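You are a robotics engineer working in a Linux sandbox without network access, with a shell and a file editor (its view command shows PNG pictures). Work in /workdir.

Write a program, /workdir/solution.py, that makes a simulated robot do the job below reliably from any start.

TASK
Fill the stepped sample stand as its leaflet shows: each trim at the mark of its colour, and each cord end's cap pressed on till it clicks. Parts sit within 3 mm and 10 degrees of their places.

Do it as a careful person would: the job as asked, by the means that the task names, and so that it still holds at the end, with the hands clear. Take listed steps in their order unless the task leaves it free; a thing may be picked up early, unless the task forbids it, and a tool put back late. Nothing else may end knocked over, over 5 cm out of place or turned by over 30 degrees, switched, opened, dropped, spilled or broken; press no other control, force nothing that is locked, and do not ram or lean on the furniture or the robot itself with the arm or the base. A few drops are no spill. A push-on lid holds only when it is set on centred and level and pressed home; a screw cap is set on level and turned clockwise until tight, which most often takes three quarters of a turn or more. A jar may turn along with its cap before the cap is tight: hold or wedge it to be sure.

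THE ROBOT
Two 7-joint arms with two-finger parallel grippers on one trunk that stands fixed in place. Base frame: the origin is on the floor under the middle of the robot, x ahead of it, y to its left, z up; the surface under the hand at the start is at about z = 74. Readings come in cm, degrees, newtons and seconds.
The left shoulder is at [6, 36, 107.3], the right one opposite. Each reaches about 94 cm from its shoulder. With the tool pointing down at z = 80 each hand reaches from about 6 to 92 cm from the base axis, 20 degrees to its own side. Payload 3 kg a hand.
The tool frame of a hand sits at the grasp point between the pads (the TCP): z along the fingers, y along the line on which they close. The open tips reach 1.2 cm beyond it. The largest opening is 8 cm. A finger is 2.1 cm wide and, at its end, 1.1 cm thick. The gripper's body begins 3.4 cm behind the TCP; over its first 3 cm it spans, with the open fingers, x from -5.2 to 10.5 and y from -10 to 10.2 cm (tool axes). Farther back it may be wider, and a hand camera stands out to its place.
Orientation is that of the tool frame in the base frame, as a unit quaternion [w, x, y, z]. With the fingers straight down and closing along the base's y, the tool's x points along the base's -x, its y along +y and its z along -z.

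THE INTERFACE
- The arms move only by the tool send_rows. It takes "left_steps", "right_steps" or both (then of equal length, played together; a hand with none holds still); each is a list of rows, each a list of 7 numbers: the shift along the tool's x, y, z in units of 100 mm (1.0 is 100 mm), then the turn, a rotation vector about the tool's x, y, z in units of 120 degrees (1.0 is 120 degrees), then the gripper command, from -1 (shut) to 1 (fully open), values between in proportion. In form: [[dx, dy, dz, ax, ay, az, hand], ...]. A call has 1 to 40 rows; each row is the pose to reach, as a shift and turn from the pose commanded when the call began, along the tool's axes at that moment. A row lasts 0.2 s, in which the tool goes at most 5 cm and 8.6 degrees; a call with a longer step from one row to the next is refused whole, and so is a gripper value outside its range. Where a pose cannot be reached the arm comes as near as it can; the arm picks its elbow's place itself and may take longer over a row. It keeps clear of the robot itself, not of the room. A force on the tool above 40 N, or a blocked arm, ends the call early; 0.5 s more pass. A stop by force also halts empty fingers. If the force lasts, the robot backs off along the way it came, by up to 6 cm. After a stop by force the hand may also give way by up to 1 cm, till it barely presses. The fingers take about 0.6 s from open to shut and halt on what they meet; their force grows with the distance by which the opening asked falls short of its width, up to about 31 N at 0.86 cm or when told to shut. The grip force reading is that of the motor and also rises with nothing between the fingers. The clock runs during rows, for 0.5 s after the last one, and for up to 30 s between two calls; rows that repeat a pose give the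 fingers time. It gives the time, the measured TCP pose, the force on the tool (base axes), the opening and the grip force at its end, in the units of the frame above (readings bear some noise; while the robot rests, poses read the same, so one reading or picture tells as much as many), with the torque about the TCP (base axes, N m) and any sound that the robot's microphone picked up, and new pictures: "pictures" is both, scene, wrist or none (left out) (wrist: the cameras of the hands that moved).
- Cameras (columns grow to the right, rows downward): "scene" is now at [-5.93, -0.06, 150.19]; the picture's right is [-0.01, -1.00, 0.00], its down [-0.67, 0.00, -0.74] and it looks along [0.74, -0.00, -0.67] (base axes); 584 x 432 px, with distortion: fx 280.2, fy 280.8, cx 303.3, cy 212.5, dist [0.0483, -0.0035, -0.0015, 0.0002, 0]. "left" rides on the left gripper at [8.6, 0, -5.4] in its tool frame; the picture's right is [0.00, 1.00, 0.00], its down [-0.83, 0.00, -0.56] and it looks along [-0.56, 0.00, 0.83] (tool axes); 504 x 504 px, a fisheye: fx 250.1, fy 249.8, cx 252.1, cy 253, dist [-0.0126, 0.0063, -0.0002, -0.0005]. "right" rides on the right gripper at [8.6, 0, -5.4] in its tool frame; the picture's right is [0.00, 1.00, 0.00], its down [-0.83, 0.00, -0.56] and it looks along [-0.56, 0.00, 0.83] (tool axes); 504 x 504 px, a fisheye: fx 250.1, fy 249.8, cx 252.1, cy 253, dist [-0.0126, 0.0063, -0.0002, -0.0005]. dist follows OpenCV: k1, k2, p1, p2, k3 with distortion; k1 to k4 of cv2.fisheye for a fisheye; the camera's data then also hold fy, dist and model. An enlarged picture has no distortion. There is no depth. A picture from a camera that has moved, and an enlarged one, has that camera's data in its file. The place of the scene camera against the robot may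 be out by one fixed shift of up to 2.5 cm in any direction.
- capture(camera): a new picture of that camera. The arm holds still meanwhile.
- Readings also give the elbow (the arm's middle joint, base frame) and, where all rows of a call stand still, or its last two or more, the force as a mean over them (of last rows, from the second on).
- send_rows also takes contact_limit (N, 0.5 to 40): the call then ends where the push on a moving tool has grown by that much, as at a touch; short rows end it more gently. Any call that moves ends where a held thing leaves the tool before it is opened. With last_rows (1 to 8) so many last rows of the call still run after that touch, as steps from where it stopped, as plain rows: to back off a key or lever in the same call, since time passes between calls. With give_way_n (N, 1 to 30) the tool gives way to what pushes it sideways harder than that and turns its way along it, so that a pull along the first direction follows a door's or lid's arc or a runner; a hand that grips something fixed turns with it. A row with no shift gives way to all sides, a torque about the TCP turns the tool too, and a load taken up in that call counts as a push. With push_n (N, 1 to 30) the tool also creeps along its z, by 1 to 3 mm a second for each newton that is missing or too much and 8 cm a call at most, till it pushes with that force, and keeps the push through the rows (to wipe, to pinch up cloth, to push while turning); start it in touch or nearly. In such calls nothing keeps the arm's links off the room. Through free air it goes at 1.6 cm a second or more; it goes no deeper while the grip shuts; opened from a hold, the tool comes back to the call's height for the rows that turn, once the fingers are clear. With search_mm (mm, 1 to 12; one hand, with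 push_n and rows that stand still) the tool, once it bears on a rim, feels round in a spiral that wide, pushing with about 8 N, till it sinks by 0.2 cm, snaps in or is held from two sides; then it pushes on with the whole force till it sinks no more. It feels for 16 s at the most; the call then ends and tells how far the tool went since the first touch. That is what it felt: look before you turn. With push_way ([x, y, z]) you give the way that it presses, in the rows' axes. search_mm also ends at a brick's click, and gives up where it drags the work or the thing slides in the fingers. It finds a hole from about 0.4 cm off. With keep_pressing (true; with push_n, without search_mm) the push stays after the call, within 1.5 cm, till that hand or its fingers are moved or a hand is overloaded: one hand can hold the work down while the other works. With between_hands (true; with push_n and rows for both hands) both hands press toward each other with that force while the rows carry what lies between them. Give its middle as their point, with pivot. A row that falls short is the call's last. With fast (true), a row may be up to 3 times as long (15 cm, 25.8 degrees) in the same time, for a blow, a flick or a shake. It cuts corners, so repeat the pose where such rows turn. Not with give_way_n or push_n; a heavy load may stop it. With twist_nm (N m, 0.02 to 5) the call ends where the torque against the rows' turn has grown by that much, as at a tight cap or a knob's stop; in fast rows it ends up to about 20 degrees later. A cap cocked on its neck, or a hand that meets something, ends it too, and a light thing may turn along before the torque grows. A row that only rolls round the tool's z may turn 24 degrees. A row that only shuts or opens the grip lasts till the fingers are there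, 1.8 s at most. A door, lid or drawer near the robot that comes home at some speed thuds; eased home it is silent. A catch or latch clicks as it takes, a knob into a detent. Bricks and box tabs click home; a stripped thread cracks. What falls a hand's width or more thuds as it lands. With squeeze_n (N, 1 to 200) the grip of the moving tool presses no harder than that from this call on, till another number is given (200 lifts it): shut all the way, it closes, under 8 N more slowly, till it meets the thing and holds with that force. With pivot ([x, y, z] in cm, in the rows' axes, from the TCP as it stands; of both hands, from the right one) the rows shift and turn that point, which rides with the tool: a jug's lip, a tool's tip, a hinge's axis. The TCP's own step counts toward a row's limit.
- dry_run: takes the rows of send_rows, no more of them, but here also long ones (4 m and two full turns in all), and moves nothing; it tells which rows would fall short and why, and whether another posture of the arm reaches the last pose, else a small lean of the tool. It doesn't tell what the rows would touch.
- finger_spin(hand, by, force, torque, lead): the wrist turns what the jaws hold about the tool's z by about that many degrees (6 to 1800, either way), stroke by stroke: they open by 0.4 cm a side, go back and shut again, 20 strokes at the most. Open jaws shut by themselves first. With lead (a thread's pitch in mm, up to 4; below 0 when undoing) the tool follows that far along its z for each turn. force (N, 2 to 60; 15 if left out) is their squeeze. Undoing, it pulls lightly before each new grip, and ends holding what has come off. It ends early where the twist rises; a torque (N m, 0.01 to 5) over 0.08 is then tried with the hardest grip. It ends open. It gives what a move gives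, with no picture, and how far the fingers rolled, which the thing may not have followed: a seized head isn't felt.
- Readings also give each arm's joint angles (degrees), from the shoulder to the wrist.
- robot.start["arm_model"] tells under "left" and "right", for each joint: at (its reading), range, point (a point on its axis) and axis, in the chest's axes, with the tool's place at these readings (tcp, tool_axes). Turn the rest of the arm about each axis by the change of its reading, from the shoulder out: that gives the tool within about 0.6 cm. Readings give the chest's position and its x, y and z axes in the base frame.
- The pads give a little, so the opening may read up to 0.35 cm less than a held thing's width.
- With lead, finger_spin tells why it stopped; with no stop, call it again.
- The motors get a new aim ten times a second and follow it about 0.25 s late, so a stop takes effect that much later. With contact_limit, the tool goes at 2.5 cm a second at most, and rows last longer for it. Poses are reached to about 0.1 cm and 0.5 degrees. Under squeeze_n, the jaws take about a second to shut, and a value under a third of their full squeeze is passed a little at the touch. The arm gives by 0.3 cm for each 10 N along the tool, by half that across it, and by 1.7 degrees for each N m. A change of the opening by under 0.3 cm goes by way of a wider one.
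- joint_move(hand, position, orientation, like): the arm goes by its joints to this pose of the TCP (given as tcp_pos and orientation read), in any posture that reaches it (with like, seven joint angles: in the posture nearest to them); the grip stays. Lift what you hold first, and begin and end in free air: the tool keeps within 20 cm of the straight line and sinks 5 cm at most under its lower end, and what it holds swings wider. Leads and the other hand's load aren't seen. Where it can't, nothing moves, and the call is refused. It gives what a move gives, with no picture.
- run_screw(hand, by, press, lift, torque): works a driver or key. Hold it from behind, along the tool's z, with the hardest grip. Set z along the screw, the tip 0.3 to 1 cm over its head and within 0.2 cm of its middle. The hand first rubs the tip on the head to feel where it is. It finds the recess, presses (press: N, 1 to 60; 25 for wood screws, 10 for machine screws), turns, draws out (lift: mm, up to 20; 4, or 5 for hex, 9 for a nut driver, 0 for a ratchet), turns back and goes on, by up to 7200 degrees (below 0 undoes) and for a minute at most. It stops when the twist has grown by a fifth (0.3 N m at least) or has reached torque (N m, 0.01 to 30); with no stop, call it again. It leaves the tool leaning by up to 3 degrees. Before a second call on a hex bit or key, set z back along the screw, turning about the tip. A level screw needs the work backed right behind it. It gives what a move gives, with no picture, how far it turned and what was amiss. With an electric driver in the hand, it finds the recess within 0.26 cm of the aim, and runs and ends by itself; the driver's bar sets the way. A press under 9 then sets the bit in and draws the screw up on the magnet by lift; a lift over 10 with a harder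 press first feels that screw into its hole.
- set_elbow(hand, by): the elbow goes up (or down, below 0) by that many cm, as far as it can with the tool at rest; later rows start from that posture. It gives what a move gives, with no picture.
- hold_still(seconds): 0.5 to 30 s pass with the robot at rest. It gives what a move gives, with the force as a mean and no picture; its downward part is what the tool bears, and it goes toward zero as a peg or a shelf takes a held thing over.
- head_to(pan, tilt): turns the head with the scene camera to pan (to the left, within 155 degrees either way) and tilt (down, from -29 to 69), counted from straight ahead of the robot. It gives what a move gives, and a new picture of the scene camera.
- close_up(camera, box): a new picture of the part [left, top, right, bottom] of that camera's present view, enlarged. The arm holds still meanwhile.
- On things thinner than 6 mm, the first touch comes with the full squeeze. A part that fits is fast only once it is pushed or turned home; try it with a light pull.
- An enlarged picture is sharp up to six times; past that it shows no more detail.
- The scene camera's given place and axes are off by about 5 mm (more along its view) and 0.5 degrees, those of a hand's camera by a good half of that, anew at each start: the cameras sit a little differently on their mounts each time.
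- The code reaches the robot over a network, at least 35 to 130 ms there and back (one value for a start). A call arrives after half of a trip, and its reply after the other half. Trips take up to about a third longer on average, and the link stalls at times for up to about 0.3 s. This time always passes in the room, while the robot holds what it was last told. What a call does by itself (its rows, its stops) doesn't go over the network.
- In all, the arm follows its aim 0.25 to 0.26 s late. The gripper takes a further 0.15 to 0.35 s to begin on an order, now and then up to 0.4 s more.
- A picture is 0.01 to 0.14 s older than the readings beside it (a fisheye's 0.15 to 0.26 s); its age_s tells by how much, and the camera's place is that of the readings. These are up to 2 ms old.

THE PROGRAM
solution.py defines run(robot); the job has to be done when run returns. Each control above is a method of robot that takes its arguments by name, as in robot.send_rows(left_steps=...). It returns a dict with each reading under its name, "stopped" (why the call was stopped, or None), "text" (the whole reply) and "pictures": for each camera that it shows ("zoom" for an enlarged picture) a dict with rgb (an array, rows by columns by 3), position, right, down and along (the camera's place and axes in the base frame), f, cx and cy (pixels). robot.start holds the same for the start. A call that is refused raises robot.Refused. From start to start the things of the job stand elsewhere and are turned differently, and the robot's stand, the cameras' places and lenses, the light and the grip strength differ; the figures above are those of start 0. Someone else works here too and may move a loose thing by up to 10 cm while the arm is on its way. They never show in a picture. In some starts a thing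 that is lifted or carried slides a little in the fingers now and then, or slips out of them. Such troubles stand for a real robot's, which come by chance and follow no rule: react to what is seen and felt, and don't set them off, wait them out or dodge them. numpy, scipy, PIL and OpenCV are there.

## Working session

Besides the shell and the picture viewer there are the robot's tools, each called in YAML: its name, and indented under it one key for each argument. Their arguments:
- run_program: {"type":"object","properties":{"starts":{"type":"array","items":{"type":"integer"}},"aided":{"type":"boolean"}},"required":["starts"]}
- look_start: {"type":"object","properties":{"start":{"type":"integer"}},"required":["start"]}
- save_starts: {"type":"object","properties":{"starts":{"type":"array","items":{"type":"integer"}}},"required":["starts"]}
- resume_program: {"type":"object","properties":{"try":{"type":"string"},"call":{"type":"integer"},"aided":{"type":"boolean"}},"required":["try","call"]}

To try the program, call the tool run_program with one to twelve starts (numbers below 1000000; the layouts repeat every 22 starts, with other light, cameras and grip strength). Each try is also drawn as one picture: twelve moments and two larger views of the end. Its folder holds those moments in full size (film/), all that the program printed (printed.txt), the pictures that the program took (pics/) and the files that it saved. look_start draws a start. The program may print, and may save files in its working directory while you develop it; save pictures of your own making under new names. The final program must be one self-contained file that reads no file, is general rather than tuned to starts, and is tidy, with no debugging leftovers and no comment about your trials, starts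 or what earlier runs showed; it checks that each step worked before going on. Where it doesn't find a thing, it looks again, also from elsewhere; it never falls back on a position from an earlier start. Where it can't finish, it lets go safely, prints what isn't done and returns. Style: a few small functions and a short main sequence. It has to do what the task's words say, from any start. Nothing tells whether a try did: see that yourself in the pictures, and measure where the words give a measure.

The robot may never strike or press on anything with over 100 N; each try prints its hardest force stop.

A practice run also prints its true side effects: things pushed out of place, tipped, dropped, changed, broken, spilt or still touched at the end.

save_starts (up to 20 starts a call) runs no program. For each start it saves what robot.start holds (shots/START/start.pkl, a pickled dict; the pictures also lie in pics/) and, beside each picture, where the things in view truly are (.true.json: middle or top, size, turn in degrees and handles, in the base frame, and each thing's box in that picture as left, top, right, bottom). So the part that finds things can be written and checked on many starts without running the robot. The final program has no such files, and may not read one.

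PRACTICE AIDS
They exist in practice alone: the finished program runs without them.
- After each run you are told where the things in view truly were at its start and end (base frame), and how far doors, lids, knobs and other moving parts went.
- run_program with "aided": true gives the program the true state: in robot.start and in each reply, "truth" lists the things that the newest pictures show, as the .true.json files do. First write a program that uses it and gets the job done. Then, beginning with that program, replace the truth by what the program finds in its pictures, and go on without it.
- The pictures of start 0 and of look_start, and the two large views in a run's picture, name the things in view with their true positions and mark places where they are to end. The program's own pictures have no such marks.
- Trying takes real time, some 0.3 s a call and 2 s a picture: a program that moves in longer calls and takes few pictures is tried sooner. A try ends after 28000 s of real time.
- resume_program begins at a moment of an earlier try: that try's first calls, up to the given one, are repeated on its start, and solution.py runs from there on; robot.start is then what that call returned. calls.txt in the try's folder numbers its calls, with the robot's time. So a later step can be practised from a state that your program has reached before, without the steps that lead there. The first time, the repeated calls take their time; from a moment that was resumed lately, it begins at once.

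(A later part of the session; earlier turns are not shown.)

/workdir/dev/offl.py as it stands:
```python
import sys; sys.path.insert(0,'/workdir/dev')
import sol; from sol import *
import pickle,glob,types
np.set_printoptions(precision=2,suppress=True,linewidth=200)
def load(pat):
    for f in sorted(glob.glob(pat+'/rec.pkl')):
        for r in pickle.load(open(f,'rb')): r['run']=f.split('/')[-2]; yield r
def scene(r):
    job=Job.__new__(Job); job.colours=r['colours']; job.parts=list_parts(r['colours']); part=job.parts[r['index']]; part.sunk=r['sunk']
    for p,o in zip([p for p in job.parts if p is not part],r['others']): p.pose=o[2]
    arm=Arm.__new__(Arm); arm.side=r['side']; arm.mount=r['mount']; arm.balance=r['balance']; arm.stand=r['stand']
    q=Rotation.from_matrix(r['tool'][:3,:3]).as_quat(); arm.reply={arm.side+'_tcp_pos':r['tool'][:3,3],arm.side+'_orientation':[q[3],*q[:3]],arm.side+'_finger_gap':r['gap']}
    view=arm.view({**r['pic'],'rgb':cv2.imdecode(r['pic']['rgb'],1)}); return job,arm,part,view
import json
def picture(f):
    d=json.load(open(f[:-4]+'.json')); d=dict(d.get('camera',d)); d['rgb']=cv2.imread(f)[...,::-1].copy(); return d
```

```bash
cd /workdir && sed -n 780,1113p dev/sol.py
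```

```text
    def close_look(self, arm, view, part, guess, slack):
        centre = placed(guess, part.showing().mean((0, 1)))
        crops = self.crops(arm, [arm.zoom(view, centre, part.width / 2 + 1.5)], part, centre)
        return fit(crops, part.showing(), guess, slack)

    # ------------------------------------------------------------ planning

    def obstacles(self, arm, part):
        """Points on the steps and the other parts; for an upset part, which may lie low, also on boards and holders."""
        x, y = np.meshgrid(np.arange(STEP_EDGES[1], STEP_EDGES[3], 0.8), np.linspace(-1, 1, 37) * STAND_HALF_WIDTH)
        points = [placed(arm.stand, np.c_[x.ravel(), y.ravel(), STEP_HEIGHT * (1 + (x.ravel() > STEP_EDGES[2]))])]
        for other in self.parts:
            own_bell = part.kind == "cap" and other.kind == "bell" and other.colour == part.colour and other.done
            if other is not part and other.pose is not None and (part.stranded or not own_bell):
                points += [placed(other.pose, other.shape * (1, narrow, 1)).reshape(-1, 3)
                           for narrow in ((1, 0.5, 0) if other.flat else (1,))]
            if part.upset and other.kind != "cap" and (part.stranded or other is not part):
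                points.append(placed(arm.stand @ other.home, other.holder()))
        return np.vstack(points + (self.woodwork if part.upset else []))

    def merit(self, arm, part, frame, grip, points):
        """How well a grip suits the hand with the part in that pose: 1 is ample, under 0 too tight."""
        hand = frame @ grip
        reach, twist = arm.spare_reach(hand), heading(hand @ spun(180)) * arm.sign
        if reach < 0 or hand[2, 2] > -0.4 or abs(twist) > 95 and not part.stranded:
            return -np.inf
        board = placed(frame, part.shape)[..., 2].min() - level(arm.stand, placed(frame, part.middle))
        room = min(clearance(hand, part.span(grip), points),
                   headroom(hand, part.span(grip), arm.stand) - np.clip(board, 0, BOARD_HEIGHT))
        awkward = 0.2 * (-100 < twist < -45) if part.stranded else abs(twist) / 500 + max(abs(twist) - 46, 0) / 50
        tried = sum(norm(hand[:3, 3] - past[:3, 3]) < 0.7 and abs(hand[:3, 1] @ past[:3, 1]) > 0.9
                    for past in part.past_grips)
        return min(reach / 1.5, (room - 0.1) / 0.5, 1) - awkward - 0.3 * tried

    def plan(self, part, start, seats, grips):
        """The best way from a pose to one of the seats, given in the stand's frame: (merit, arm, grip, start, seat)."""
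        options = []
        for arm in self.arms:
            points = self.obstacles(arm, part)
            for grip, cost in grips:
                (first, source), (second, goal) = (
                    max(((self.merit(arm, part, frame, grip, points), frame) for frame in frames),
                        key=merit_of, default=(-np.inf, start))
                    for frames in (part.alike(start), [arm.stand @ seat for seat in seats]))
                merit = min(first, second) - cost - abs(start[1, 3] - 30 * arm.sign) / 1000
                options.append((merit, arm, grip, source, inv(arm.stand) @ goal))
        return max(options, key=merit_of)

    def route(self, part):
        """The next move of an upright part: home, or into a free slot from which the other hand can take it home."""
        grips = [(grip_on(part, pitch), abs(pitch - 25) / 200) for pitch in range(16, 54, 2)]
        options = [self.plan(part, part.pose, part.alike(part.home), grips)]
        if options[0][0] < 0 and part.flat:
            for other in self.parts:
                slot = self.arms[0].stand @ other.home
                if other.flat and other is not part and other.width >= part.width and self.vacant(placed(slot, part.middle)):
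                    merit, *way = self.plan(part, part.pose, [other.home], grips)
                    merit = min(merit, self.plan(part, slot, [part.home], grips)[0]) - (other.width - part.width) / 10
                    options.append((merit, *way))
        return max(options, key=merit_of)

    def rescue_stages(self, part):
        """The places, with the grips for them, by way of which a stranded part gets onto its foot, the quickest first:
        the edge of a step, past which the hand can hang down; the open table; there with its top to the robot; or
        there on its head."""
        stand, points = self.arms[0].stand, self.obstacles(self.arms[0], part)
        perches = [pose((STEP_EDGES[step] + (0.35 if part.kind == "D-ring" else 0.85), y, step * STEP_HEIGHT))
                   for step in (1, 0, 2) for y in sorted(range(-10, 11, 2), key=abs)]
        perches = [perch for perch in perches if clearance(stand @ perch @ grip_on(part, 42), part.width, points) > 0.4]
        sites = [pose((x, y, -STEP_HEIGHT)) for x in (-7, -10, -13) for y in sorted(range(-12, 13, 2), key=abs)]
        sites = [site for site in sites if clearance(stand @ site @ grip_on(part, 42), part.width, points) > 0.7]

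        def on_table(tilts, yaws=(0, 180)):
            frames = [pose(rotation=turn(0, 0, yaw) @ turn(*tilt, 0)) for tilt in tilts for yaw in yaws]
            seats = [site @ raised(frame, -placed(frame, part.shape)[..., 2].min()) for frame in frames for site in sites]
            return [seat for seat in seats if norm(points - placed(stand @ seat, part.middle), axis=1).min() > 3]

        yield perches, [(side_grip(part, 59), 0)]
        yield on_table([(0, 0), (30, 0), (-30, 0)] if part.flat else [(0, 0)]), face_grips(part, 0)
        yield on_table([(0, 90), (0, 108)], [180]), lying_grips(part)
        yield on_table([(180, 0)]), face_grips(part, 180)

    def rescue_route(self, part):
        """The next move of a stranded part: by the first stage that has room enough, else by the one with most."""
        options = []
        for seats, grips in self.rescue_stages(part):
            options.append(self.plan(part, part.pose, seats, grips))
            if options[-1][0] > 0.05:
                break
        return max(options, key=merit_of)

    def next_move(self, part):
        """The route or the rescue of a part; one that stands counts as stranded if the rescue is the safer."""
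        if part.stranded:
            return self.rescue_route(part)
        route = self.route(part)
        if route[0] > -0.1 or not part.upset:
            return route
        part.stranded = True
        rescue = self.rescue_route(part)
        part.stranded = rescue[0] > route[0]
        return rescue if part.stranded else route

    def way_out(self, arm, part, body, points):
        """The level way, clear of the points and on one step, after which a hand gets round a part best."""
        edges, higher = ConvexHull(body[:, :2]).equations, points[points[:, 2] > body[:, 2].min() + 0.3]
        grips, middle = lying_grips(part) + face_grips(part, 0), body.mean(0)

        def worth(way):
            passed = (higher[:, None] - np.linspace(way / 3, way, 8))[..., :2]
            room = (passed @ edges[:, :2].T + edges[:, 2]).max(-1).min(initial=0)
            drop = level(arm.stand, middle) - level(arm.stand, middle + way)
            merit = max(self.merit(arm, part, pose(way) @ part.pose, grip, points) - cost for grip, cost in grips)
            return np.clip(merit, -1, 0.6) + 3 * room - abs(drop) / 2 - way[0] / 30 - norm(way) / 20

        return max((turn(0, 0, angle) @ (far, 0, 0) for angle in range(90, 271, 15) for far in (2.5, 5, 8)), key=worth)

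    def safe_height(self, arm, part, target, below):
        """The TCP's height for going to a target with something that reaches `below` it."""
        points = self.obstacles(arm, part)
        line = np.linspace(arm.aim[:2, 3], target[:2, 3], 25)
        near = norm(points[:, None, :2] - line, axis=-1).min(1) < (14 if part.stranded else 7)
        return points[near, 2].max(initial=TABLE_Z + 4) + 1.0 + below + 2 * part.stranded

    # ------------------------------------------------------------ moving parts

    def pick(self, arm, part, grip):
        """Takes the part; gives its pose in the hand."""
        arm.span = part.span(grip)
        for _ in range(3):
            hover = raised(part.pose @ grip, HOVER)
            arm.travel(hover, self.safe_height(arm, part, hover, 3), opening=arm.span + 1.2, rest=2)
            guess = part.pose
            part.pose, score = self.close_look(arm, arm.look(), part, guess, (1, 1, 0, 0, 0, 20 * part.flat))
            if score < 0.45:
                raise Trouble("it is no longer where it was")
            if norm(part.pose[:3, 3] - guess[:3, 3]) < 0.5:
                break
        target = part.pose @ grip
        arm.move(raised(target, HOVER - 0.3), rest=0)
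        reached = arm.ease(raised(target, 0.7), 7) and arm.ease(target, 4)
        if arm.pose[2, 3] < target[2, 3] + (0.6 if part.stranded and not part.flat else 0.3):
            arm.move(raised(arm.aim, 0 if reached else 0.06), opening=0, rest=2)
        if not (0.55 * arm.span if part.stranded and part.flat else arm.span - 0.35) < arm.gap < arm.span + 0.35:
            arm.let_go()
            raise Trouble("the fingers did not get round it")
        arm.span = min(arm.span, arm.gap + 0.15)
        if part.sunk and not part.on_stand:
            self.woodwork.append(placed(part.pose, np.minimum(part.holder(), (9, 9, part.sunk))))
        part.sunk, part.on_stand, held = 0.0, False, inv(arm.pose) @ part.pose
        arm.move(raised(arm.aim, 1.2), step=0.15, rest=0)
        return held

    def carry(self, arm, part, held, frame):
        """Brings the held part to a pose."""
        target = frame @ inv(held)
        if arm.holds():
            arm.travel(target, self.safe_height(arm, part, target, target[2, 3] - frame[2, 3] + 0.5), rest=2)
        if not arm.holds():
            raise Trouble("it slipped out")

    def line_up(self, arm, part, held, seat, sag=0.01):
        """Looks at the held part and the stand together; gives the part's pose in the hand, and that of the seat."""
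        aside = np.copysign(STAND_HALF_WIDTH + 3, seat[1, 3]) - seat[1, 3] if part.colour == "black" else 0
        self.carry(arm, part, held, arm.stand @ pose((0 if part.stranded else -3, aside, part.entry + 1.3)) @ seat)
        view = arm.look()
        goal = self.follow_stand(arm, view, placed(arm.stand, seat[:3, 3])) @ seat
        lean = 4 if part.flat and not part.stranded else 1
        frame, score = self.close_look(arm, view, part, arm.pose @ held, (0.3, 0.05, sag, 1, lean, 1))
        return (inv(arm.pose) @ frame if score > 0.6 else held), goal

    def feel_foot(self, arm, part, held, seat):
        """Touches the mark before a seat with the held part; gives its pose in the hand, put right in height."""
        ground = arm.stand @ pose((-2.2, 0, 0)) @ seat
        self.carry(arm, part, held, raised(ground, 1.8))
        if not arm.touch_down(0.8, 3.0):
            return held
        frame = arm.pose @ held
        return inv(arm.pose) @ raised(frame, ground[2, 3] - frame[2, 3])

    def lower(self, arm, part, target, feel):
        """Lowers the held part to a pose of the hand, and tells if it is in. At a rim it pushes, and may feel round."""
        def home():
            return "snap" in arm.heard if part.kind == "cap" else arm.pose[2, 3] - target[2, 3] < 0.2

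        arm.heard = ""
        arm.move(raised(target, part.entry + 1.3), step=1.5, rest=0)
        if arm.ease(raised(target, part.entry + 0.45), 6):
            arm.move(raised(target, part.entry + 0.15), raised(target, -1.4), step=0.09, rest=0,
                     contact_limit=14 if part.kind == "cap" else 6)
        if not arm.holds():
            raise Trouble("it slipped out")
        for search in [{}] + [{"search_mm": 3.5}] * feel:
            if not home():
                arm.push(arm.aim, 20 if part.kind == "cap" else 11, rest=5, **search)
        return home()

    def insert(self, arm, part, held, seat):
        """Carries the held part to a seat and puts it in, aiming anew each time that it stays out."""
        for attempt in range(6):
            if attempt in (2, 4):
                self.view_seat(arm, seat)
            if attempt and part.kind != "cap":
                held = self.feel_foot(arm, part, held, seat)
            held, goal = self.line_up(arm, part, held, seat, 0.2 if attempt and part.kind == "cap" else 0.01)
            if self.lower(arm, part, goal @ inv(held), feel=attempt > 0):
                return
            arm.move(raised(goal @ inv(held), part.entry + 1.3), step=0.2, rest=0)
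        raise Trouble("it does not go in")

    def set_down(self, arm, part, held, seat):
        """Carries the held part to a free place, and down till it rests there."""
        held, goal = self.line_up(arm, part, held, seat) if seat[2, 3] >= 0 else (held, arm.stand @ seat)
        self.carry(arm, part, held, raised(goal, 1.5))
        arm.touch_down(0.8, 2.5)

    def put_back(self, arm, part, held, source):
        """Brings the held part to rest where it came from or, failing that, where the hand is."""
        with suppress(Trouble):
            self.carry(arm, part, held, raised(source, 2))
        arm.touch_down(0.5, arm.aim[2, 3] - TABLE_Z)

    def drag(self, part):
        """Draws a part that no hand can get round into the open, under the tips of the shut fingers."""
        body = placed(part.pose, part.shape).reshape(-1, 3)
        top, arm = np.r_[body.mean(0)[:2], body[:, 2].max()], self.use(self.arms[int(body[:, 1].mean() < 0)])
        points = self.obstacles(arm, part)
        way = self.way_out(arm, part, body, points)
        hand = max((tool(top, yaw, pitch) @ pose((1.05, 0, -1.2)) for pitch in (15, 30, 42) for yaw in (0, -25, 25)),
                   key=lambda hand: min(arm.spare_reach(hand), clearance(hand, -1, points), 0.8))
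        part.pose, part.drags = None, part.drags + 1
        arm.travel(raised(hand, HOVER), self.safe_height(arm, part, hand, 3), opening=0, rest=2)
        if arm.touch_down(HOVER - 0.6, HOVER + np.ptp(body[:, 2]) + 0.5):
            arm.push(pose(way) @ arm.aim, 4, give_way_n=6)
        part.whereabouts = arm.aim[:2, 3]
        arm.move(raised(arm.aim, HOVER), step=1.5)

    def view_seat(self, arm, seat):
        """Draws back to where a seat and the marks round it show well; gives the view, and the seat's pose in it."""
        spot = placed(arm.stand, seat[:3, 3])
        arm.travel(tool(spot + (-12, 0, 7), 0, 30), spot[2] + 6, rest=2)
        view = arm.look()
        return view, self.follow_stand(arm, view, spot) @ seat

    def check(self, arm, part, seat):
        """Looks whether the part stands in a seat."""
        view, goal = self.view_seat(arm, seat)
        part.sunk = 0.0 if part.kind == "bead" else part.entry
        frame, score = self.close_look(arm, view, part, goal, (1, 1, 0, 0, 0, 10 * part.flat))
        if score < 0.45 or norm(frame[:3, 3] - goal[:3, 3]) > 0.5:
            raise Trouble("it did not stay in its place")
        part.pose, part.on_stand, part.done = goal, True, norm(seat[:3, 3] - part.home[:3, 3]) < 0.1
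        part.whereabouts = goal[:2, 3]

    def shift(self, part):
        """One move of a part. Where it was left is looked at afterwards."""
        merit, arm, grip, source, seat = self.next_move(part)
        if merit < -0.13 and part.stranded and part.drags < 4:
            self.drag(part)
            return
        if merit < -0.7:
            raise Trouble("no hand can get at it")
        part.pose = source
        part.past_grips.append(source @ grip)
        held = self.pick(self.use(arm), part, grip)
        try:
            (self.set_down if part.stranded else self.insert)(arm, part, held, seat)
        except Trouble:
            if arm.holds():
                self.put_back(arm, part, held, part.pose)
            raise
        finally:
            arm.let_go()
            part.whereabouts = arm.aim[:2, 3]
        if part.stranded:
            part.pose, part.upset = None, True
        else:
            self.check(arm, part, seat)
        part.past_grips.pop()

    # ------------------------------------------------------------ the steps

    def fill(self, kind):
        """Puts in all the parts of a kind: first any that is astray on the stand, then from the nearest on."""
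        def waiting():
            return [part for number, part in enumerate(self.parts) if part.kind == kind and not part.done
                    and part.tries < TRIES and (kind != "cap" or self.parts[number - 3].done)]

        def order(part):
            return level(self.arms[0].stand, part.pose[:3, 3]) < TABLE_Z + 1, part.tries, part.pose[0, 3]

        while waiting():
            lost = [part for part in self.parts if part.pose is None and part.tries < TRIES]
            if lost:
                self.find(lost[0])
                continue
            part = min(waiting(), key=order)
            part.tries += 1
            try:
                self.shift(part)
            except Trouble as trouble:
                self.mishap(part, trouble)

    def look_over(self):
        """Looks whether all that was put in is still in its place; what is not gets some more tries."""
        for number, part in enumerate(self.parts):
            capped = part.kind == "bell" and self.parts[number + 3].done
            try:
                if part.done and not capped:
                    self.check(self.busy, part, part.home)
            except Trouble as trouble:
                self.mishap(part, trouble)
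            part.tries = TRIES // 2

    def undone(self):
        return [str(part) for part in self.parts if not part.done]


def run(robot):
    job = Job(robot)
    try:
        job.read_stand()
    except Trouble as trouble:
        print(f"Nothing is put in, as the stand cannot be read: {trouble}")
    for _ in range(2):
        if job.undone():
            for kind in ("D-ring", "slider", "bell", "cap", "bead"):
                job.fill(kind)
            job.look_over()
    with suppress(Trouble):
        job.busy.park()
    if job.undone():
        print("Not in place:", ", ".join(job.undone()))
```

```bash
cd /workdir && cat dev/dbg.py; echo -----; cat dev/exp6.py; echo -----; cat dev/ed.py; echo ----; cat dev/tdrag.py; echo ----; cat dev/rs2.sh dev/seg.sh dev/mk.sh
```

```text
# ================= DEBUG =================
import pickle as _pk, time as _time, traceback as _tb, functools as _ft
_T0=_time.time(); _LIMIT=3600; _LOGF=None; _N=[0]; _TILES=[]; _REC=[]; _T=[0.0]; _TRUTH=[None]; _DRY=['']
def _log(*a):
    global _LOGF
    if _LOGF is None: _LOGF=open('dbg.txt','w')
    print('#%d'%_N[0],*a,file=_LOGF,flush=True)
np.set_printoptions(precision=2,suppress=True,linewidth=200)
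class _Proxy:
    def __init__(s,r): s.r=r; s.start=r.start; s.Refused=r.Refused
    def __getattr__(s,n):
        f=getattr(s.r,n)
        def g(**k):
            if _time.time()-_T0>_LIMIT: _log('TIME ABORT'); raise _Abort()
            r=f(**k); _N[0]+=1; _T[0]=r.get('t',_T[0])
            if r.get('truth'): _TRUTH[0]=r['truth']
            if n=='dry_run': _DRY[0]=r['text'].replace('\n',' '); return r
            h=[l for l in r['text'].splitlines() if l.startswith('heard')]
            if r.get('stopped') or h:
                side='left' if 'left_steps' in k else 'right'
                _log('   stop',side,(r.get('stopped') or '').replace('the force on the tool','F').replace('the commanded pose','cmd').replace('changed by as much as was asked; cmd now lies on the row\'s line, as far along as the tool got','limit')[11:130],h,np.array(r[side+'_tcp_pos']),'F',np.array(r[side+'_ft_force']),'gap',r[side+'_finger_gap'])
            return r
        return g
def _tile(crop,seen,care,pieces,text):
    im=np.uint8(np.clip(crop.rgb,0,255)); m=np.uint8(np.dstack([seen*255,seen*255,np.maximum(seen*255,(1-care)*150)])*np.where(care>0.5,1,.6)[...,None])
    cs=cv2.findContours(np.uint8(crop.silhouette(pieces)>.5),cv2.RETR_LIST,cv2.CHAIN_APPROX_NONE)[0]; cv2.drawContours(m,cs,-1,(255,0,255))
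    t=cv2.resize(np.hstack([im,m]),(280,140),interpolation=cv2.INTER_AREA); cv2.putText(t,text,(2,11),0,.38,(0,255,255)); _TILES.append(t)
_fit=fit; _LAST=[None]
def fit(crops,shape,start,slack,*a):
    r=_fit(crops,shape,start,slack,*a); _LAST[0]=(crops,shape,start,slack,r); return r
def _wrap(cls,name,after):
    f=getattr(cls,name)
    def g(s,*a,**k):
        try: r=f(s,*a,**k)
        except Trouble as e: _log(name,'TROUBLE',e); raise
        after(s,r,*a,**k); return r
    setattr(cls,name,g)
def _cl(s,r,arm,view,part,guess,slack,*a,**k):
    crops,shape,start,_,_=_LAST[0]; D=inv(guess)@r[0]; tag='held' if arm.opening==0 else 'look'
    _log('  ',tag,part,'sc %.2f'%r[1],'d',D[:3,3],rotvec(D).round(1),'at',r[0][:3,3],'gap',arm.gap)
    _tile(*crops[0],placed(r[0],shape),'%d %s %s %.2f'%(_N[0],tag,part.kind,r[1]))
    c=crops[0][0]; z=_ZOOM[0]; tr=min(_TRUTH[0],key=lambda t:norm(t['centre']-placed(r[0],np.array([0,0,part.shape[...,2].max()/2])))) if _TRUTH[0] else None
    if tr: _log('     true',np.array(tr['centre'])-placed(r[0],np.array([0,0,part.shape[...,2].max()/2])),'tilt',tr['tilt'],'yaw',tr['yaw']+90)
    _REC.append(dict(n=_N[0],tag=tag,kind=part.kind,colour=part.colour,pic={**z.picture,'rgb':cv2.imencode('.png',z.picture['rgb'])[1]},mount=arm.mount,balance=arm.balance,gap=arm.gap,shape=shape,guess=guess,slack=slack,fit=r,tool=arm.pose,stand=arm.stand,local=_LOCAL[0],truth=tr,side=arm.side,
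       others=[(p.kind,p.colour,p.pose) for p in s.parts if p is not part],index=s.parts.index(part),colours=s.colours,sunk=part.sunk))
_ZOOM=[None]; _LOCAL=[None]
_wrap(Arm,'zoom',lambda s,r,*a:_ZOOM.__setitem__(0,r))
_wrap(Job,'close_look',_cl)
_wrap(Arm,'calibrate',lambda s,r:_log('cal',s.side,s.mount,s.stand[:3,3],'%.2f'%heading(s.stand)))
def _ss(s,r,v,spot):
    if r is None: _log('   stand NOT SEEN'); _LOCAL[0]=s.stand; return
    _log('   stand',r[:3,3]-s.stand[:3,3],'%.2f'%heading(r),len(see_marks(v,r))); _LOCAL[0]=r
_wrap(Arm,'see_stand',_ss)
_wrap(Job,'lower',lambda s,r,arm,p,T,feel:_log('   LOWER',p,r,arm.pose[:3,3]-T[:3,3],'F',np.array(arm.reply[arm.side+'_ft_force']),arm.heard,[l[-22:] for l in arm.reply['text'].splitlines() if 'first touch' in l],_J(arm)))
_wrap(Job,'feel_foot',lambda s,r,arm,p,held,seat:_log('   FOOT',(arm.pose@r)[:3,3]-(arm.pose@held)[:3,3]))
_wrap(Job,'survey',lambda s,r,w,c,b,l:_log('survey',w,c,b,'t',_T[0]))
def _tru(p,F):
    if not _TRUTH[0]: return None
    c=placed(F,p.middle); L=[t for t in _TRUTH[0] if p.kind.lower() in t['name']]
    return min(L,key=lambda t:norm(t['centre']-c)) if L else None
def _desc(p,F):
    t=_tru(p,F); c=placed(F,p.middle)
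    return '%s tilt %.0f az %.0f hd %.0f'%(c,np.degrees(np.arccos(np.clip(F[2,2],-1,1))),np.degrees(np.arctan2(F[1,2],F[0,2])),heading(F))+(' | true-fit %s tilt %s yaw %s'%(np.array(t['centre'])-c,t['tilt'],t['yaw']) if t else '')
_note=Job.note
def _n(s,M):
    was={m[0] for m in M if m[0].pose is None}; _note(s,M)
    for p,score,F,sunk in M:
        if p in was and p.pose is F: _log('   noted',p,'%.2f'%score,_desc(p,F),'sunk',sunk,'FALLEN'*int(p.stranded))
        elif score>0.55: _log('   unnoted',p,'%.2f'%score,F[:3,3])
Job.note=_n
_INS=[]
def _maw(s,r,arm,views,p,spot):
    _log('   anyway',len(views),p,'%.2f'%r[0],_desc(p,r[1]),'sunk',r[2])
    crops=s.crops(arm,views,p,spot)
    if len(views)==3:
        for c in crops: _tile(*c,placed(r[1],np.maximum(p.shape,[-9,-9,r[2]])),'%d insp %s %.2f'%(_N[0],p.kind,r[0]))
    if len(views)<3 or len(_INS)>=24: return
    _INS.append(dict(n=_N[0],index=s.parts.index(p),colours=s.colours,spot=spot,r=r,truth=_tru(p,r[1]),stand=arm.stand,mount=arm.mount,balance=arm.balance,side=arm.side,poses=[q.pose for q in s.parts],
        views=[({**v.picture,'rgb':cv2.imencode('.png',v.picture['rgb'])[1]},v.fingers) for v in views]))
    _pk.dump(_INS,open('ins.pkl','wb'))
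_wrap(Job,'match_any_way',_maw)
def _rt(tag):
    return lambda s,r,p:_log(tag,p,'%.2f'%r[0],r[1].side,'span %.1f'%p.span(r[2]),'pitch %.0f'%np.degrees(np.arctan2(r[2][0,2],-r[2][2,2])),'cam %+.0f'%(-r[2][1,1]),'from',r[3][:3,3],'%.0f'%heading(r[3]@r[2]@spun(180)),'to',r[4][:3,3],'up %.1f'%r[4][2,2],'%.0f'%heading(r[4]),'t',_T[0])
_wrap(Job,'route',_rt('route')); _wrap(Job,'rescue_route',_rt('rescue'))
_wrap(Job,'shift',lambda s,r,p:None)
_wrap(Arm,'unwind',lambda s,r,T:_log('   UNWIND',s.side,T[:3,3],'%.0f'%heading(T@spun(180)),'->',s.pose[:3,3],_J(s)))
_wrap(Arm,'go_over',lambda s,r,T,h,o:None if r else _log('   no go',s.side,s.pose[:3,3],T[:3,3],'turn %.0f'%norm(rotvec(inv(s.aim)@T)),_J(s),_DRY[0][-260:] if norm(rotvec(inv(s.aim)@T))<=75 else ''))
_wrap(Arm,'touch_down',lambda s,r,*a:_log('   touch',r,s.pose[:3,3]))
_wrap(Job,'set_down',lambda s,r,arm,p,held,seat:_log('   SETDOWN',p,_desc(p,arm.pose@held)))
_wrap(Arm,'move',lambda s,r,*a,**k:_log('   grip',s.gap,s.pose[:3,3],'F',np.array(s.reply[s.side+'_ft_force']),_J(s)) if k.get('opening')==0 else None)
_J=lambda s:np.int32(s.reply[s.side+'_joint angles'])
_send=Arm.send
def _s(s,path,options):
    r=_send(s,path,options); e=inv(path[-1])@s.pose
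    if options: _log('   guard',r,s.pose[:3,3]-path[-1][:3,3]) if r else None
    elif r and (norm(e[:3,3])>0.8 or norm(rotvec(e))>1.5): _log('   OFF',s.side,s.pose[:3,3]-path[-1][:3,3],rotvec(e),_J(s),[l for l in s.reply['text'].splitlines() if 'reach' in l])
    return r
Arm.send=_s
_TR=[0]; _MAXTR=8
class _Abort(BaseException): pass
def _ti(s,*a):
    Exception.__init__(s,*a); _TR[0]+=1
    if _TR[0]>_MAXTR: _log('ABORT at',*a); raise _Abort()
Trouble.__init__=_ti
_run=run
def run(robot):
    t=_time.time()
    try: _run(_Proxy(robot))
    except _Abort: print('abort')
    except Exception: _log(_tb.format_exc()); print('EXC',_tb.format_exc()[-300:])
    _log('NOTE',[(t['name'],t['centre'],t['yaw'],t['tilt']) for t in _TRUTH[0] or [] if t['tilt']>8]) if _TR[0] else None
    _log('end t',_T[0],'real %.0f'%(_time.time()-t))
    _pk.dump(_REC,open('rec.pkl','wb'))
    for k in range(0,len(_TILES),30):
        T=_TILES[k:k+30]; T+=[T[0]*0]*(-len(T)%5)
        cv2.imwrite('tiles%d.jpg'%(k//30),np.vstack([np.hstack(T[i:i+5]) for i in range(0,len(T),5)])[...,::-1])
_wrap(Job,'way_out',lambda s,r,arm,p,b,pts:_log('DRAG',p,arm.side,'from',b.mean(0),'way',r,'t',_T[0]))
_wrap(Arm,'push',lambda s,r,T,f,**k:_log('   pushed',f,s.pose[:3,3]-T[:3,3],'F',np.array(s.reply[s.side+'_ft_force'])))
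-----

import os
_st=int(os.path.basename(os.getcwd()).split('start')[-1]) if 'start' in os.getcwd() else 0
_rng=np.random.default_rng(_st+int(os.path.basename(os.getcwd())[:3])*100 if 'start' in os.getcwd() else 0)
_MAXTR=18; _pick=Job.pick; _lu=Job.line_up
_DROP=[*map(int,_rng.choice(4,2,replace=False)),int(_rng.integers(4,7)),int(_rng.integers(7,16))]
def _dl(s,arm,part,held,seat,*a):
    k=s.parts.index(part)
    if k in _DROP and not part.stranded:
        _DROP.remove(k); target=arm.stand@pose((-3,0,part.entry+1.3))@seat@inv(held)
        h=s.safe_height(arm,part,target,3); f=min(_rng.uniform(0.15 if _st%2 else 0.6,1.25),1); A=raised(arm.aim,max(h-arm.aim[2,3],0)); way=inv(A)@(raised(target,max(h-target[2,3],0)) if f<1 else target)
        at=lambda f:A@pose(way[:3,3]*f,turn(*rotvec(way)*f))
        if f==1: arm.travel(target,h); arm.move(arm.aim@pose((0,0,0),turn(0,_rng.choice([-1,1])*_rng.uniform(5,15),0)),opening=part.width+1,rest=2)
        else: arm.move(A,at(max(f-.12,0)),rest=0); arm.move(at(f),step=1.2,opening=part.width+1,rest=1)
        arm.move(arm.aim,opening=0,rest=2); _log('DROP',part,'%.2f'%f,arm.pose[:3,3])
    return _lu(s,arm,part,held,seat,*a)
Job.line_up=_dl
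-----
class Ed:
    def __init__(s,f='/workdir/dev/sol.py'): s.f=f; s.t=open(f).read()
    def rep(s,a,b):
        assert s.t.count(a)==1,(s.t.count(a),a); s.t=s.t.replace(a,b)
    def between(s,a,b,new):
        assert s.t.count(a)==1,(s.t.count(a),a); i=s.t.index(a); j=s.t.index(b,i+1) if b else len(s.t); s.t=s.t[:i]+new+s.t[j:]
    def save(s): open(s.f,'w').write(s.t)
----
from tplan import *
def case(k,xy,z,az,tilt=90,done=()):
    job=world(); p=job.parts[k]
    for d in done: q=job.parts[d]; q.pose=job.arms[0].stand@q.home; q.done=True
    F=pose((*xy,0),turn(0,0,az)@turn(0,tilt,0))@pose(-p.middle); p.pose=raised(F,z-placed(F,p.shape)[...,2].min()); p.stranded=p.upset=True
    m0=job.rescue_route(p)[0]; t=time.time()
    body=placed(p.pose,p.shape).reshape(-1,3); arm=job.arms[int(xy[1]<0)]
    way=job.way_out(arm,p,body,job.obstacles(arm,p)); dt=time.time()-t
    p.pose=pose(way)@p.pose
    print(p,xy,az,'merit %.2f'%m0,'way',way.round(1),'-> %.2f'%job.rescue_route(p)[0],'%.1fs'%dt)
case(1,(82.93,7.08),77.1,-80,done=[0])
case(4,(77.0,1.85),75.5,178,done=[0,1,2,3])
case(4,(77.0,1.85),75.5,100,done=[0,1,2,3])
case(2,(73.05,6.8),73.9,163,done=[0,1])
case(1,(83.7,19.5),73.9,-18,done=[0])
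case(8,(89.9,-19.9),73.9,29,done=range(7))
case(13,(79.0,-3),75.5,29,done=range(13))
case(10,(81.2,5),77.1,29,done=range(10))
case(1,(88.5,2.8),78.7,-80,done=[0])
----
# compact recovery story
for d in "$@"; do echo "== $d"; grep -h "DRAG\|DROP\| noted.*FALLEN\|^#[0-9]* rescue\|shift TROUBLE\|Traceback\|end t" $d/dbg.txt | grep -v "shift TROUBLE it slipped" | sed 's/  */ /g; s/\[ /[/g; s/ \]/]/g; s/ | true.*//; s/ from .* to / to /; s/ cam ..//; s/ t [0-9.]*$//; s/shift TROUBLE/!!/' | grep -v " noted" | cut -c1-${W:-100}; done
# seg.sh dir from to [width]
awk -v a=$2 -v b=$3 '{n=substr($1,2)+0} n>=a && n<=b' $1/dbg.txt | sed 's/  */ /g; s/\[ /[/g; s/ \]/]/g' | cut -c1-${4:-150}
cd /workdir; cat dev/sol.py dev/dbg.py > solution.py; python3 -c "import solution"
```

```bash
cd /workdir && python3 - <<'E'
import glob,re,numpy as np
L=[]
for f in sorted(glob.glob('runs/03[0-3]_*/dbg.txt')):
    lines=open(f).read().splitlines()
    for i,l in enumerate(lines):
        if 'LOWER' in l and ' True ' in l:
            v=np.array(re.search(r'True \[([^\]]*)\]',l).group(1).split(),float)
            L.append((np.hypot(*v[:2]),v[2],f.split('/')[1],l.split()[0],' '.join(l.split()[2:4])))
L.sort(reverse=True)
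print(len(L)); 
for x in L[:14]: print('%.2f %.2f'%x[:2],*x[2:])
E
cat dev/tplan.py | head -40
```

```text
323
0.65 -0.04 030_start1 #529 blue D-ring
0.54 -0.26 033_start4 #437 blue D-ring
0.26 -0.25 030_start2 #70 green D-ring
0.21 -0.31 032_start14 #372 red cap
0.20 0.02 030_start0 #1024 green bead
0.19 -0.06 032_start14 #70 black D-ring
0.19 -0.14 032_start12 #70 black D-ring
0.17 -0.15 030_start0 #964 yellow cap
0.17 -0.49 032_start11 #351 red cap
0.16 -0.20 030_start2 #518 yellow cap
0.15 -0.02 033_start6 #233 black D-ring
0.15 -0.15 032_start11 #215 orange slider
0.15 -0.19 033_start16 #663 blue cap
0.14 -0.06 033_start4 #1088 blue cap
from offl import *
import time
class R: start={s+k:v for s in('left','right') for k,v in (('_tcp_pos',[60,0,90]),('_orientation',[0,1,0,0]))}
cols='black red blue green orange purple yellow red blue yellow green orange purple'.split()
def world():
    job=Job(R()); job.colours=cols; job.parts=list_parts(cols)
    for a in job.arms: a.stand=pose((75,1.8,75.5))
    P=[(67.8,25.7),(74.7,36.5),(82.3,31.3),(65,32.8),(77.5,29.4),(69.9,34.6),(79.6,38.4),(80.9,-34.7),(83.7,-24.7),(82.3,-29.7),(76.2,-27.9),(74.7,-32.9),(77.6,-22.9),(67.4,-11.2),(67.9,-3.3),(64.3,1.5)]
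    for p,xy in zip(job.parts,P): p.pose=pose((*xy,73.9 if p.kind=='bead' else 74.8))@spun(21*p.flat)
    return job
def show(tag,p,r,t): print(tag,p,'%.2f'%r[0],r[1].side,'p %.0f'%np.degrees(np.arctan2(r[2][0,2],-r[2][2,2])),'cam %+d'%np.sign(-r[2][1,1]),'yaw %.0f'%heading(r[3]@r[2]@spun(180)),'to',r[4][:3,3],'%.2f'%r[4][2,2],'%.1fs'%(time.time()-t))
if __name__=='__main__':
  job=world()
  for k in (0,3,6,7,13):
    t=time.time(); show('route',job.parts[k],job.route(job.parts[k]),t)
  for k in (0,4,7,10,13):
    for where,yaw,tilt in ((None,0,90),(None,100,90),((66,8),180,90),(None,0,180)):
        job=world(); p=job.parts[k]
        if tilt==180 and p.kind not in('bell','cap'): continue
        xy=p.pose[:2,3] if where is None else where; z=p.pose[2,3] if where is None else 73.9
        F=pose((*xy,0),turn(0,0,yaw)@turn(0,tilt,0))@pose(-p.middle); p.pose=raised(F,z-placed(F,p.shape)[...,2].min()); p.stranded=True
        t=time.time(); show('resc %s %d %d'%(where,yaw,tilt),p,job.rescue_route(p),t)
```

```bash
cd /workdir && W=120 sh dev/rs2.sh runs/033_start8 runs/033_start16 runs/033_start4 2>/dev/null | head -90
```

```text
== runs/033_start8
#64 DROP green D-ring 0.66 [75.79 6.58 82.77]
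#134 DROP black D-ring 0.81 [82.7 15.17 83.04]
#228 rescue black D-ring 0.51 left span 3.3 pitch 90 to [-7. 10. -1.35] up 0.0 180
#271 rescue black D-ring 0.62 left span 3.0 pitch 59 to [-0.5 8. 0.] up 1.0 0
#393 DROP yellow slider 1.00 [79.8 -6.76 81.88]
#429 rescue yellow slider -0.22 right span 5.0 pitch 59 to [5.75 0. 1.6] up 1.0 0
#431 DRAG yellow slider right from [77.78 -6.1 75.75] way [-8. 0. 0.]
#454 rescue yellow slider 0.75 right span 5.0 pitch 59 to [5.75 0. 1.6] up 1.0 0
#465 !! the fingers did not get round it
#500 rescue yellow slider 0.45 right span 5.0 pitch 59 to [5.75 0. 1.6] up 1.0 0
#514 !! the fingers did not get round it
#549 rescue yellow slider 0.23 right span 5.0 pitch 59 to [5.75 0. 1.6] up 1.0 0
#563 !! the fingers did not get round it
#598 rescue yellow slider 0.18 right span 5.8 pitch 107 to [-7. 4. -1.35] up 0.0 180
#608 !! the fingers did not get round it
#640 rescue yellow slider 0.06 right span 5.0 pitch 59 to [5.75 0. 1.6] up 1.0 0
#654 !! the fingers did not get round it
#695 rescue yellow slider -0.07 right span 5.8 pitch 107 to [-7. 4. -1.35] up 0.0 180
#705 !! the fingers did not get round it
#737 rescue yellow slider -0.10 right span 5.0 pitch 110 to [-7. -10. -1.35] up 0.0 180
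#747 !! the fingers did not get round it
#785 rescue yellow slider -0.06 right span 5.6 pitch 90 to [-7. 4. -1.35] up 0.0 180
#798 !! the fingers did not get round it
#917 DROP red cap 0.77 [74.36 3.92 84.1]
#963 rescue red cap 0.98 left span 2.2 pitch 59 to [0. -8. 0.] up 1.0 -0
#1171 !! it does not go in
#1283 !! it does not go in
#1395 !! it does not go in
#1507 !! it does not go in
#1534 !! the fingers did not get round it
#1646 !! it does not go in
#1755 end t 2951.2 real 3144
== runs/033_start16
#87 DROP green D-ring 1.00 [79.87 -6.73 81.59]
#123 rescue green D-ring -0.22 right span 5.0 pitch 59 to [10.8 0. 3.2] up 1.0 0
#125 DRAG green D-ring right from [77.22 -6.5 75.73] way [-7.73 2.07 0.]
#150 rescue green D-ring -0.22 right span 5.0 pitch 59 to [10.8 0. 3.2] up 1.0 0
#152 DRAG green D-ring right from [77.11 -6.49 75.68] way [-7.73 2.07 0.]
#177 rescue green D-ring -0.22 right span 5.0 pitch 59 to [10.8 0. 3.2] up 1.0 0
#179 DRAG green D-ring right from [77.13 -6.46 75.75] way [-7.73 2.07 0.]
#204 rescue green D-ring -0.22 right span 5.0 pitch 59 to [10.8 0. 3.2] up 1.0 0
#206 DRAG green D-ring right from [77.11 -6.44 75.8] way [-7.73 2.07 0.]
#231 rescue green D-ring -0.22 right span 5.0 pitch 59 to [10.8 0. 3.2] up 1.0 0
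#340 DROP blue D-ring 0.75 [80.62 7.85 82.76]
#508 DROP yellow slider 1.00 [80.19 -6.63 81.98]
#682 !! stopped in row 7 (right hand): the held thing left the tool; the commanded pose is now the measured one
#723 DROP yellow cap 1.00 [74.97 4.42 82.17]
#913 end t 1406.2 real 1582
== runs/033_start4
#87 DROP green D-ring 0.77 [77.09 4.08 82.83]
#129 rescue green D-ring 0.98 left span 5.0 pitch 90 to [-7. 2. -1.35] up 0.0 180
#173 DROP red D-ring 1.00 [85.75 6.32 85.43]
#217 rescue red D-ring -0.34 left span 3.5 pitch 59 to [10.8 0. 3.2] up 1.0 0
#226 !! the fingers did not get round it
#268 rescue red D-ring -0.34 left span 3.5 pitch 59 to [10.8 0. 3.2] up 1.0 0
#268 DRAG red D-ring left from [85.07 8.26 78.76] way [-5. 0. 0.]
#291 rescue red D-ring -0.31 left span 3.5 pitch 59 to [10.8 0. 3.2] up 1.0 0
#291 DRAG red D-ring left from [83.5 8.34 78.] way [-3.54 -3.54 0.]
#314 rescue red D-ring 0.27 right span 3.5 pitch 59 to [10.8 0. 3.2] up 1.0 -0
#443 !! it did not stay in its place
#481 rescue blue D-ring -inf left span 4.2 pitch 59 to [10.8 0. 3.2] up 1.0 0
#483 DRAG blue D-ring right from [90.28 -0.8 79.16] way [-8. 0. 0.]
#506 rescue blue D-ring -inf left span 4.2 pitch 59 to [10.8 0. 3.2] up 1.0 0
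#506 DRAG blue D-ring right from [90.29 -0.77 79.14] way [-8. 0. 0.]
#533 rescue blue D-ring -inf left span 4.2 pitch 59 to [10.8 0. 3.2] up 1.0 0
#533 DRAG blue D-ring right from [90.28 -0.78 79.17] way [-8. 0. 0.]
#560 rescue blue D-ring -inf left span 4.2 pitch 59 to [10.8 0. 3.2] up 1.0 0
#560 DRAG blue D-ring right from [90.3 -0.78 79.17] way [-8. 0. 0.]
#587 rescue blue D-ring -inf left span 4.2 pitch 59 to [10.8 0. 3.2] up 1.0 0
#587 !! no hand can get at it
#625 rescue blue D-ring -inf left span 4.2 pitch 59 to [10.8 0. 3.2] up 1.0 0
#625 !! no hand can get at it
#665 rescue blue D-ring -inf left span 4.2 pitch 59 to [10.8 0. 3.2] up 1.0 0
#665 !! no hand can get at it
#705 rescue blue D-ring -inf left span 4.2 pitch 59 to [10.8 0. 3.2] up 1.0 0
#705 !! no hand can get at it
#731 rescue green D-ring 0.28 left span 5.0 pitch 59 to [10.8 0. 3.2] up 1.0 0
#858 DROP yellow slider 1.00 [80.5 -6.57 81.75]
#1047 DROP blue cap 0.85 [74.39 3.4 83.59]
#1210 rescue blue D-ring -inf left span 4.2 pitch 59 to [-0.5 2. 0.] up 1.0 0
#1210 !! no hand can get at it
#1230 rescue blue D-ring -inf left span 4.2 pitch 59 to [-0.5 2. 0.] up 1.0 0
#1230 !! no hand can get at it
#1248 rescue blue D-ring -inf left span 4.2 pitch 59 to [-0.5 2. 0.] up 1.0 0
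#1248 !! no hand can get at it
#1266 rescue blue D-ring -inf left span 4.2 pitch 59 to [-0.5 2. 0.] up 1.0 0
#1266 !! no hand can get at it
#1284 rescue blue D-ring -inf left span 4.2 pitch 59 to [-0.5 2. 0.] up 1.0 0
#1284 !! no hand can get at it
```

```bash
cd /workdir && sh dev/seg.sh runs/030_start1 520 545 150; echo; sh dev/seg.sh runs/033_start16 225 300 140 | grep -v "anyway\|stand \[" | head -30; echo; sh dev/seg.sh runs/033_start8 1100 1175 130 | grep -v "anyway\|stand \[" | head -30
```

```text
#523 stand [-0.03 0.05 0.01] -0.21 5
#524 held blue D-ring sc 0.92 d [-0.14 -0.02 0.] [-0. 1.2 -0.] at [85.49 -0.58 80.53] gap 4.09
#526 guard True [-0.04 0. -0.05]
#527 stop right row 10 (right hand): F limit [] [88.47 -0.72 81.84] F [-0.5 -0.1 0.] gap 4.09
#528 guard True [-0.04 0.08 -0.11]
#528 pushed 11 [-0.04 0.08 -0.11] F [-6.5 -2.5 10.5]
#529 guard True [-0.46 -0.44 -0.62]
#529 pushed 11 [-0.46 -0.44 -0.62] F [1.9 0.2 2.6]
#529 LOWER blue D-ring True [-0.49 -0.43 -0.04] F [1.9 0.2 2.6] [' [-0.44, -0.42, -0.06]'] [15 80 14 41 -87 21 -95]
#534 stand [-0.34 -0.4 0.03] -0.48 9
#535 look blue D-ring sc 0.88 d [-0.05 0.01 0.] [0. 0. 0.2] at [88.21 -1.08 78.69] gap 5.08
#535 route green D-ring 0.23 left span 5.0 pitch 38 cam +1 from [69.68 39.27 74.85] -14 to [8.2 -8.4 1.6] up 1.0 -0 t 1184.8
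#541 look green D-ring sc 0.83 d [0.01 -0.05 0.] [0. 0. -0.] at [69.68 39.21 74.85] gap 6.18
#543 guard True [0.04 -0.21 -0.31]
#544 guard True [0.03 -0.05 -0.06]
#545 grip 4.88 [69.81 39.14 77.34] F [-0.5 0.4 -0.4] [-23 46 15 122 -18 -22 -189]

#231 noted green D-ring 0.90 [77.34 -6.46 75.75] tilt 92 az -177 hd -177 sunk 0.0 FALLEN
#231 survey green D-ring [68 2] 9 t 440.2
#231 rescue green D-ring -0.22 right span 5.0 pitch 59 cam +1 from [79.03 -6.36 75.8] -177 to [10.8 0. 3.2] up 1.0 0 t 440.2
#233 no go right [61.93 -43.85 94.83] [78.03 -6.41 80.99] turn 177 [-33 7 25 136 0 17 -190] 
#236 UNWIND right [78.03 -6.41 80.99] -177 -> [72. -6.39 95.04] [16 32 9 95 -16 40 31]
#240 look green D-ring sc 0.87 d [0. -0.02 -0.1] [1.2 -0. 0.] at [79.13 -6.34 75.8] gap 6.19
#242 guard True [-0.05 -0.04 -0.06]
#243 stop right row 9 (right hand): F limit [] [78.24 -6.34 77.45] F [1.8 0.3 -1.] gap 6.19
#244 grip 4.88 [78.21 -6.39 77.5] F [-0.2 0.5 0.2] [29 57 -10 85 -30 8 53]
#245 no go right [78.2 -6.35 78.75] [84.19 1.74 81.48] turn 178 [29 56 -10 86 -30 8 52] 
#248 UNWIND right [84.19 1.74 81.48] -0 -> [72.02 1.77 95.05] [34 35 -4 94 -27 28 -126]
#252 held green D-ring sc 0.93 d [0.07 0.02 0.] [0.1 -2.5 -0.4] at [86.04 1.68 80.42] gap 4.86
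#255 stop right row 17 (right hand): F limit [] [84.22 1.75 79.61] F [-0.2 -0.2 0.9] gap 4.86
#255 touch True [84.22 1.75 79.61]
#255 SETDOWN green D-ring [85.97 1.73 80.38] tilt 2 az 6 hd 0
#261 OFF left [-0.55 0.47 0.35] [-0.72 0.13 -0.01] [-9 44 42 97 -88 35 -93] []
#278 noted green D-ring 0.88 [85.88 1.71 80.4] tilt 0 az 0 hd 0 sunk 0.0 
#278 survey green D-ring [83 9] 9 t 525.7
#278 route green D-ring 0.87 right span 5.0 pitch 44 cam +1 from [85.88 1.71 78.7] 0 to [13.7 -10. 3.2] up 1.0 0 t 525.7
#284 look green D-ring sc 0.90 d [0.07 -0. 0.] [0. 0. 0.] at [85.95 1.71 78.7] gap 6.14
#286 guard True [0.04 -0.02 -0.01]
#287 guard True [-0.09 0.01 0.04]
#288 grip 4.89 [85.78 1.7 81.24] F [-0.2 -0.5 -1.] [26 75 -1 48 -47 22 -115]
#293 held green D-ring sc 0.90 d [-0.07 0. -0.] [0.1 0.2 -0.1] at [85.59 -8.21 80.57] gap 4.89
#295 guard True [-0.02 -0.05 -0.07]
#296 stop right row 11 (right hand): F limit [] [88.65 -8.16 81.77] F [-0.3 0.3 0.3] gap 4.89
#297 guard True [-0. -0.03 -0.62]
#297 pushed 11 [0. -0.03 -0.62] F [-1.3 -1.3 4.5]
#297 LOWER green D-ring True [-0.01 0.01 0.02] F [-1.3 -1.3 4.5] [] [17 71 -1 55 -49 14 -118]

#1102 held orange bead sc 0.90 d [-0.01 -0.03 -0.] [-0.1 0.2 0.] at [71.99 -5.66 78.56] gap 2.16
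#1104 guard True [-0.01 0.04 -0.05]
#1105 stop left row 24 (left hand): F limit [] [75.11 -5.7 78.38] F [-0.2 0.5 0.7] gap 2.17
#1106 guard True [0.04 -0.04 -0.02]
#1106 pushed 11 [0.04 -0.04 -0.02] F [-0.9 1. 11.5]
#1107 stop left row 6 (left hand): it sank and bears again, or is held from two sides; cmd is now the measured one [] [74.89 -5.64
#1107 pushed 11 [-0.26 0.1 0.02] F [2.2 -0.1 1.1]
#1107 LOWER orange bead False [-0.22 0.06 0.5] F [2.2 -0.1 1.1] ['uch: [-0.26, 0.1, 0.0]'] [32 63 2 67 -55 38 -85]
#1114 stop left row 20 (left hand): F limit [] [72.75 -5.48 77.89] F [0.3 0.6 -0.7] gap 2.15
#1114 touch True [72.75 -5.48 77.89]
#1114 FOOT [0. 0. 0.01]
#1118 held orange bead sc 0.91 d [-0.01 -0. -0.] [-0.1 0.3 -0.] at [71.84 -5.61 78.57] gap 2.15
#1120 guard True [-0.05 -0.03 0.05]
#1121 stop left row 24 (left hand): F limit [] [75. -5.66 78.38] F [-0.2 0.6 0.7] gap 2.15
#1122 guard True [0.01 -0.02 -0.02]
#1122 pushed 11 [0.01 -0.02 -0.02] F [-3.9 0.9 10.7]
#1123 stop left row 6 (left hand): it sank and bears again, or is held from two sides; cmd is now the measured one [] [74.81 -5.57
#1123 pushed 11 [-0.2 0.11 0.02] F [-0.7 -0.2 -0.2]
#1123 LOWER orange bead False [-0.14 0.09 0.53] F [-0.7 -0.2 -0.2] ['h: [-0.19, 0.12, 0.01]'] [32 62 2 68 -55 37 -86]
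#1127 stop left row 20 (left hand): F limit [] [72.8 -5.52 77.87] F [-0.3 0.3 0.6] gap 2.15
#1127 touch True [72.8 -5.52 77.87]
#1127 FOOT [-0. -0. 0.02]
#1131 held orange bead sc 0.91 d [0.02 0.01 -0.] [-0.2 0.3 -0.] at [71.98 -5.59 78.54] gap 2.15
#1133 guard True [0.04 0.03 -0.02]
#1134 stop left row 24 (left hand): F limit [] [74.76 -5.63 78.37] F [-0.5 -0.6 0.9] gap 2.15
#1135 guard True [0.06 -0.02 -0.03]
#1135 pushed 11 [0.06 -0.02 -0.03] F [-2.9 1.7 9.4]
#1136 stop left row 6 (left hand): it sank and bears again, or is held from two sides; cmd is now the measured one [] [74.62 -5.61
#1136 pushed 11 [-0.2 0.04 0.02] F [-0.8 -0.5 0.8]
#1136 LOWER orange bead False [-0.15 0.01 0.53] F [-0.8 -0.5 0.8] ['h: [-0.19, 0.06, 0.01]'] [33 62 1 69 -56 37 -84]
```

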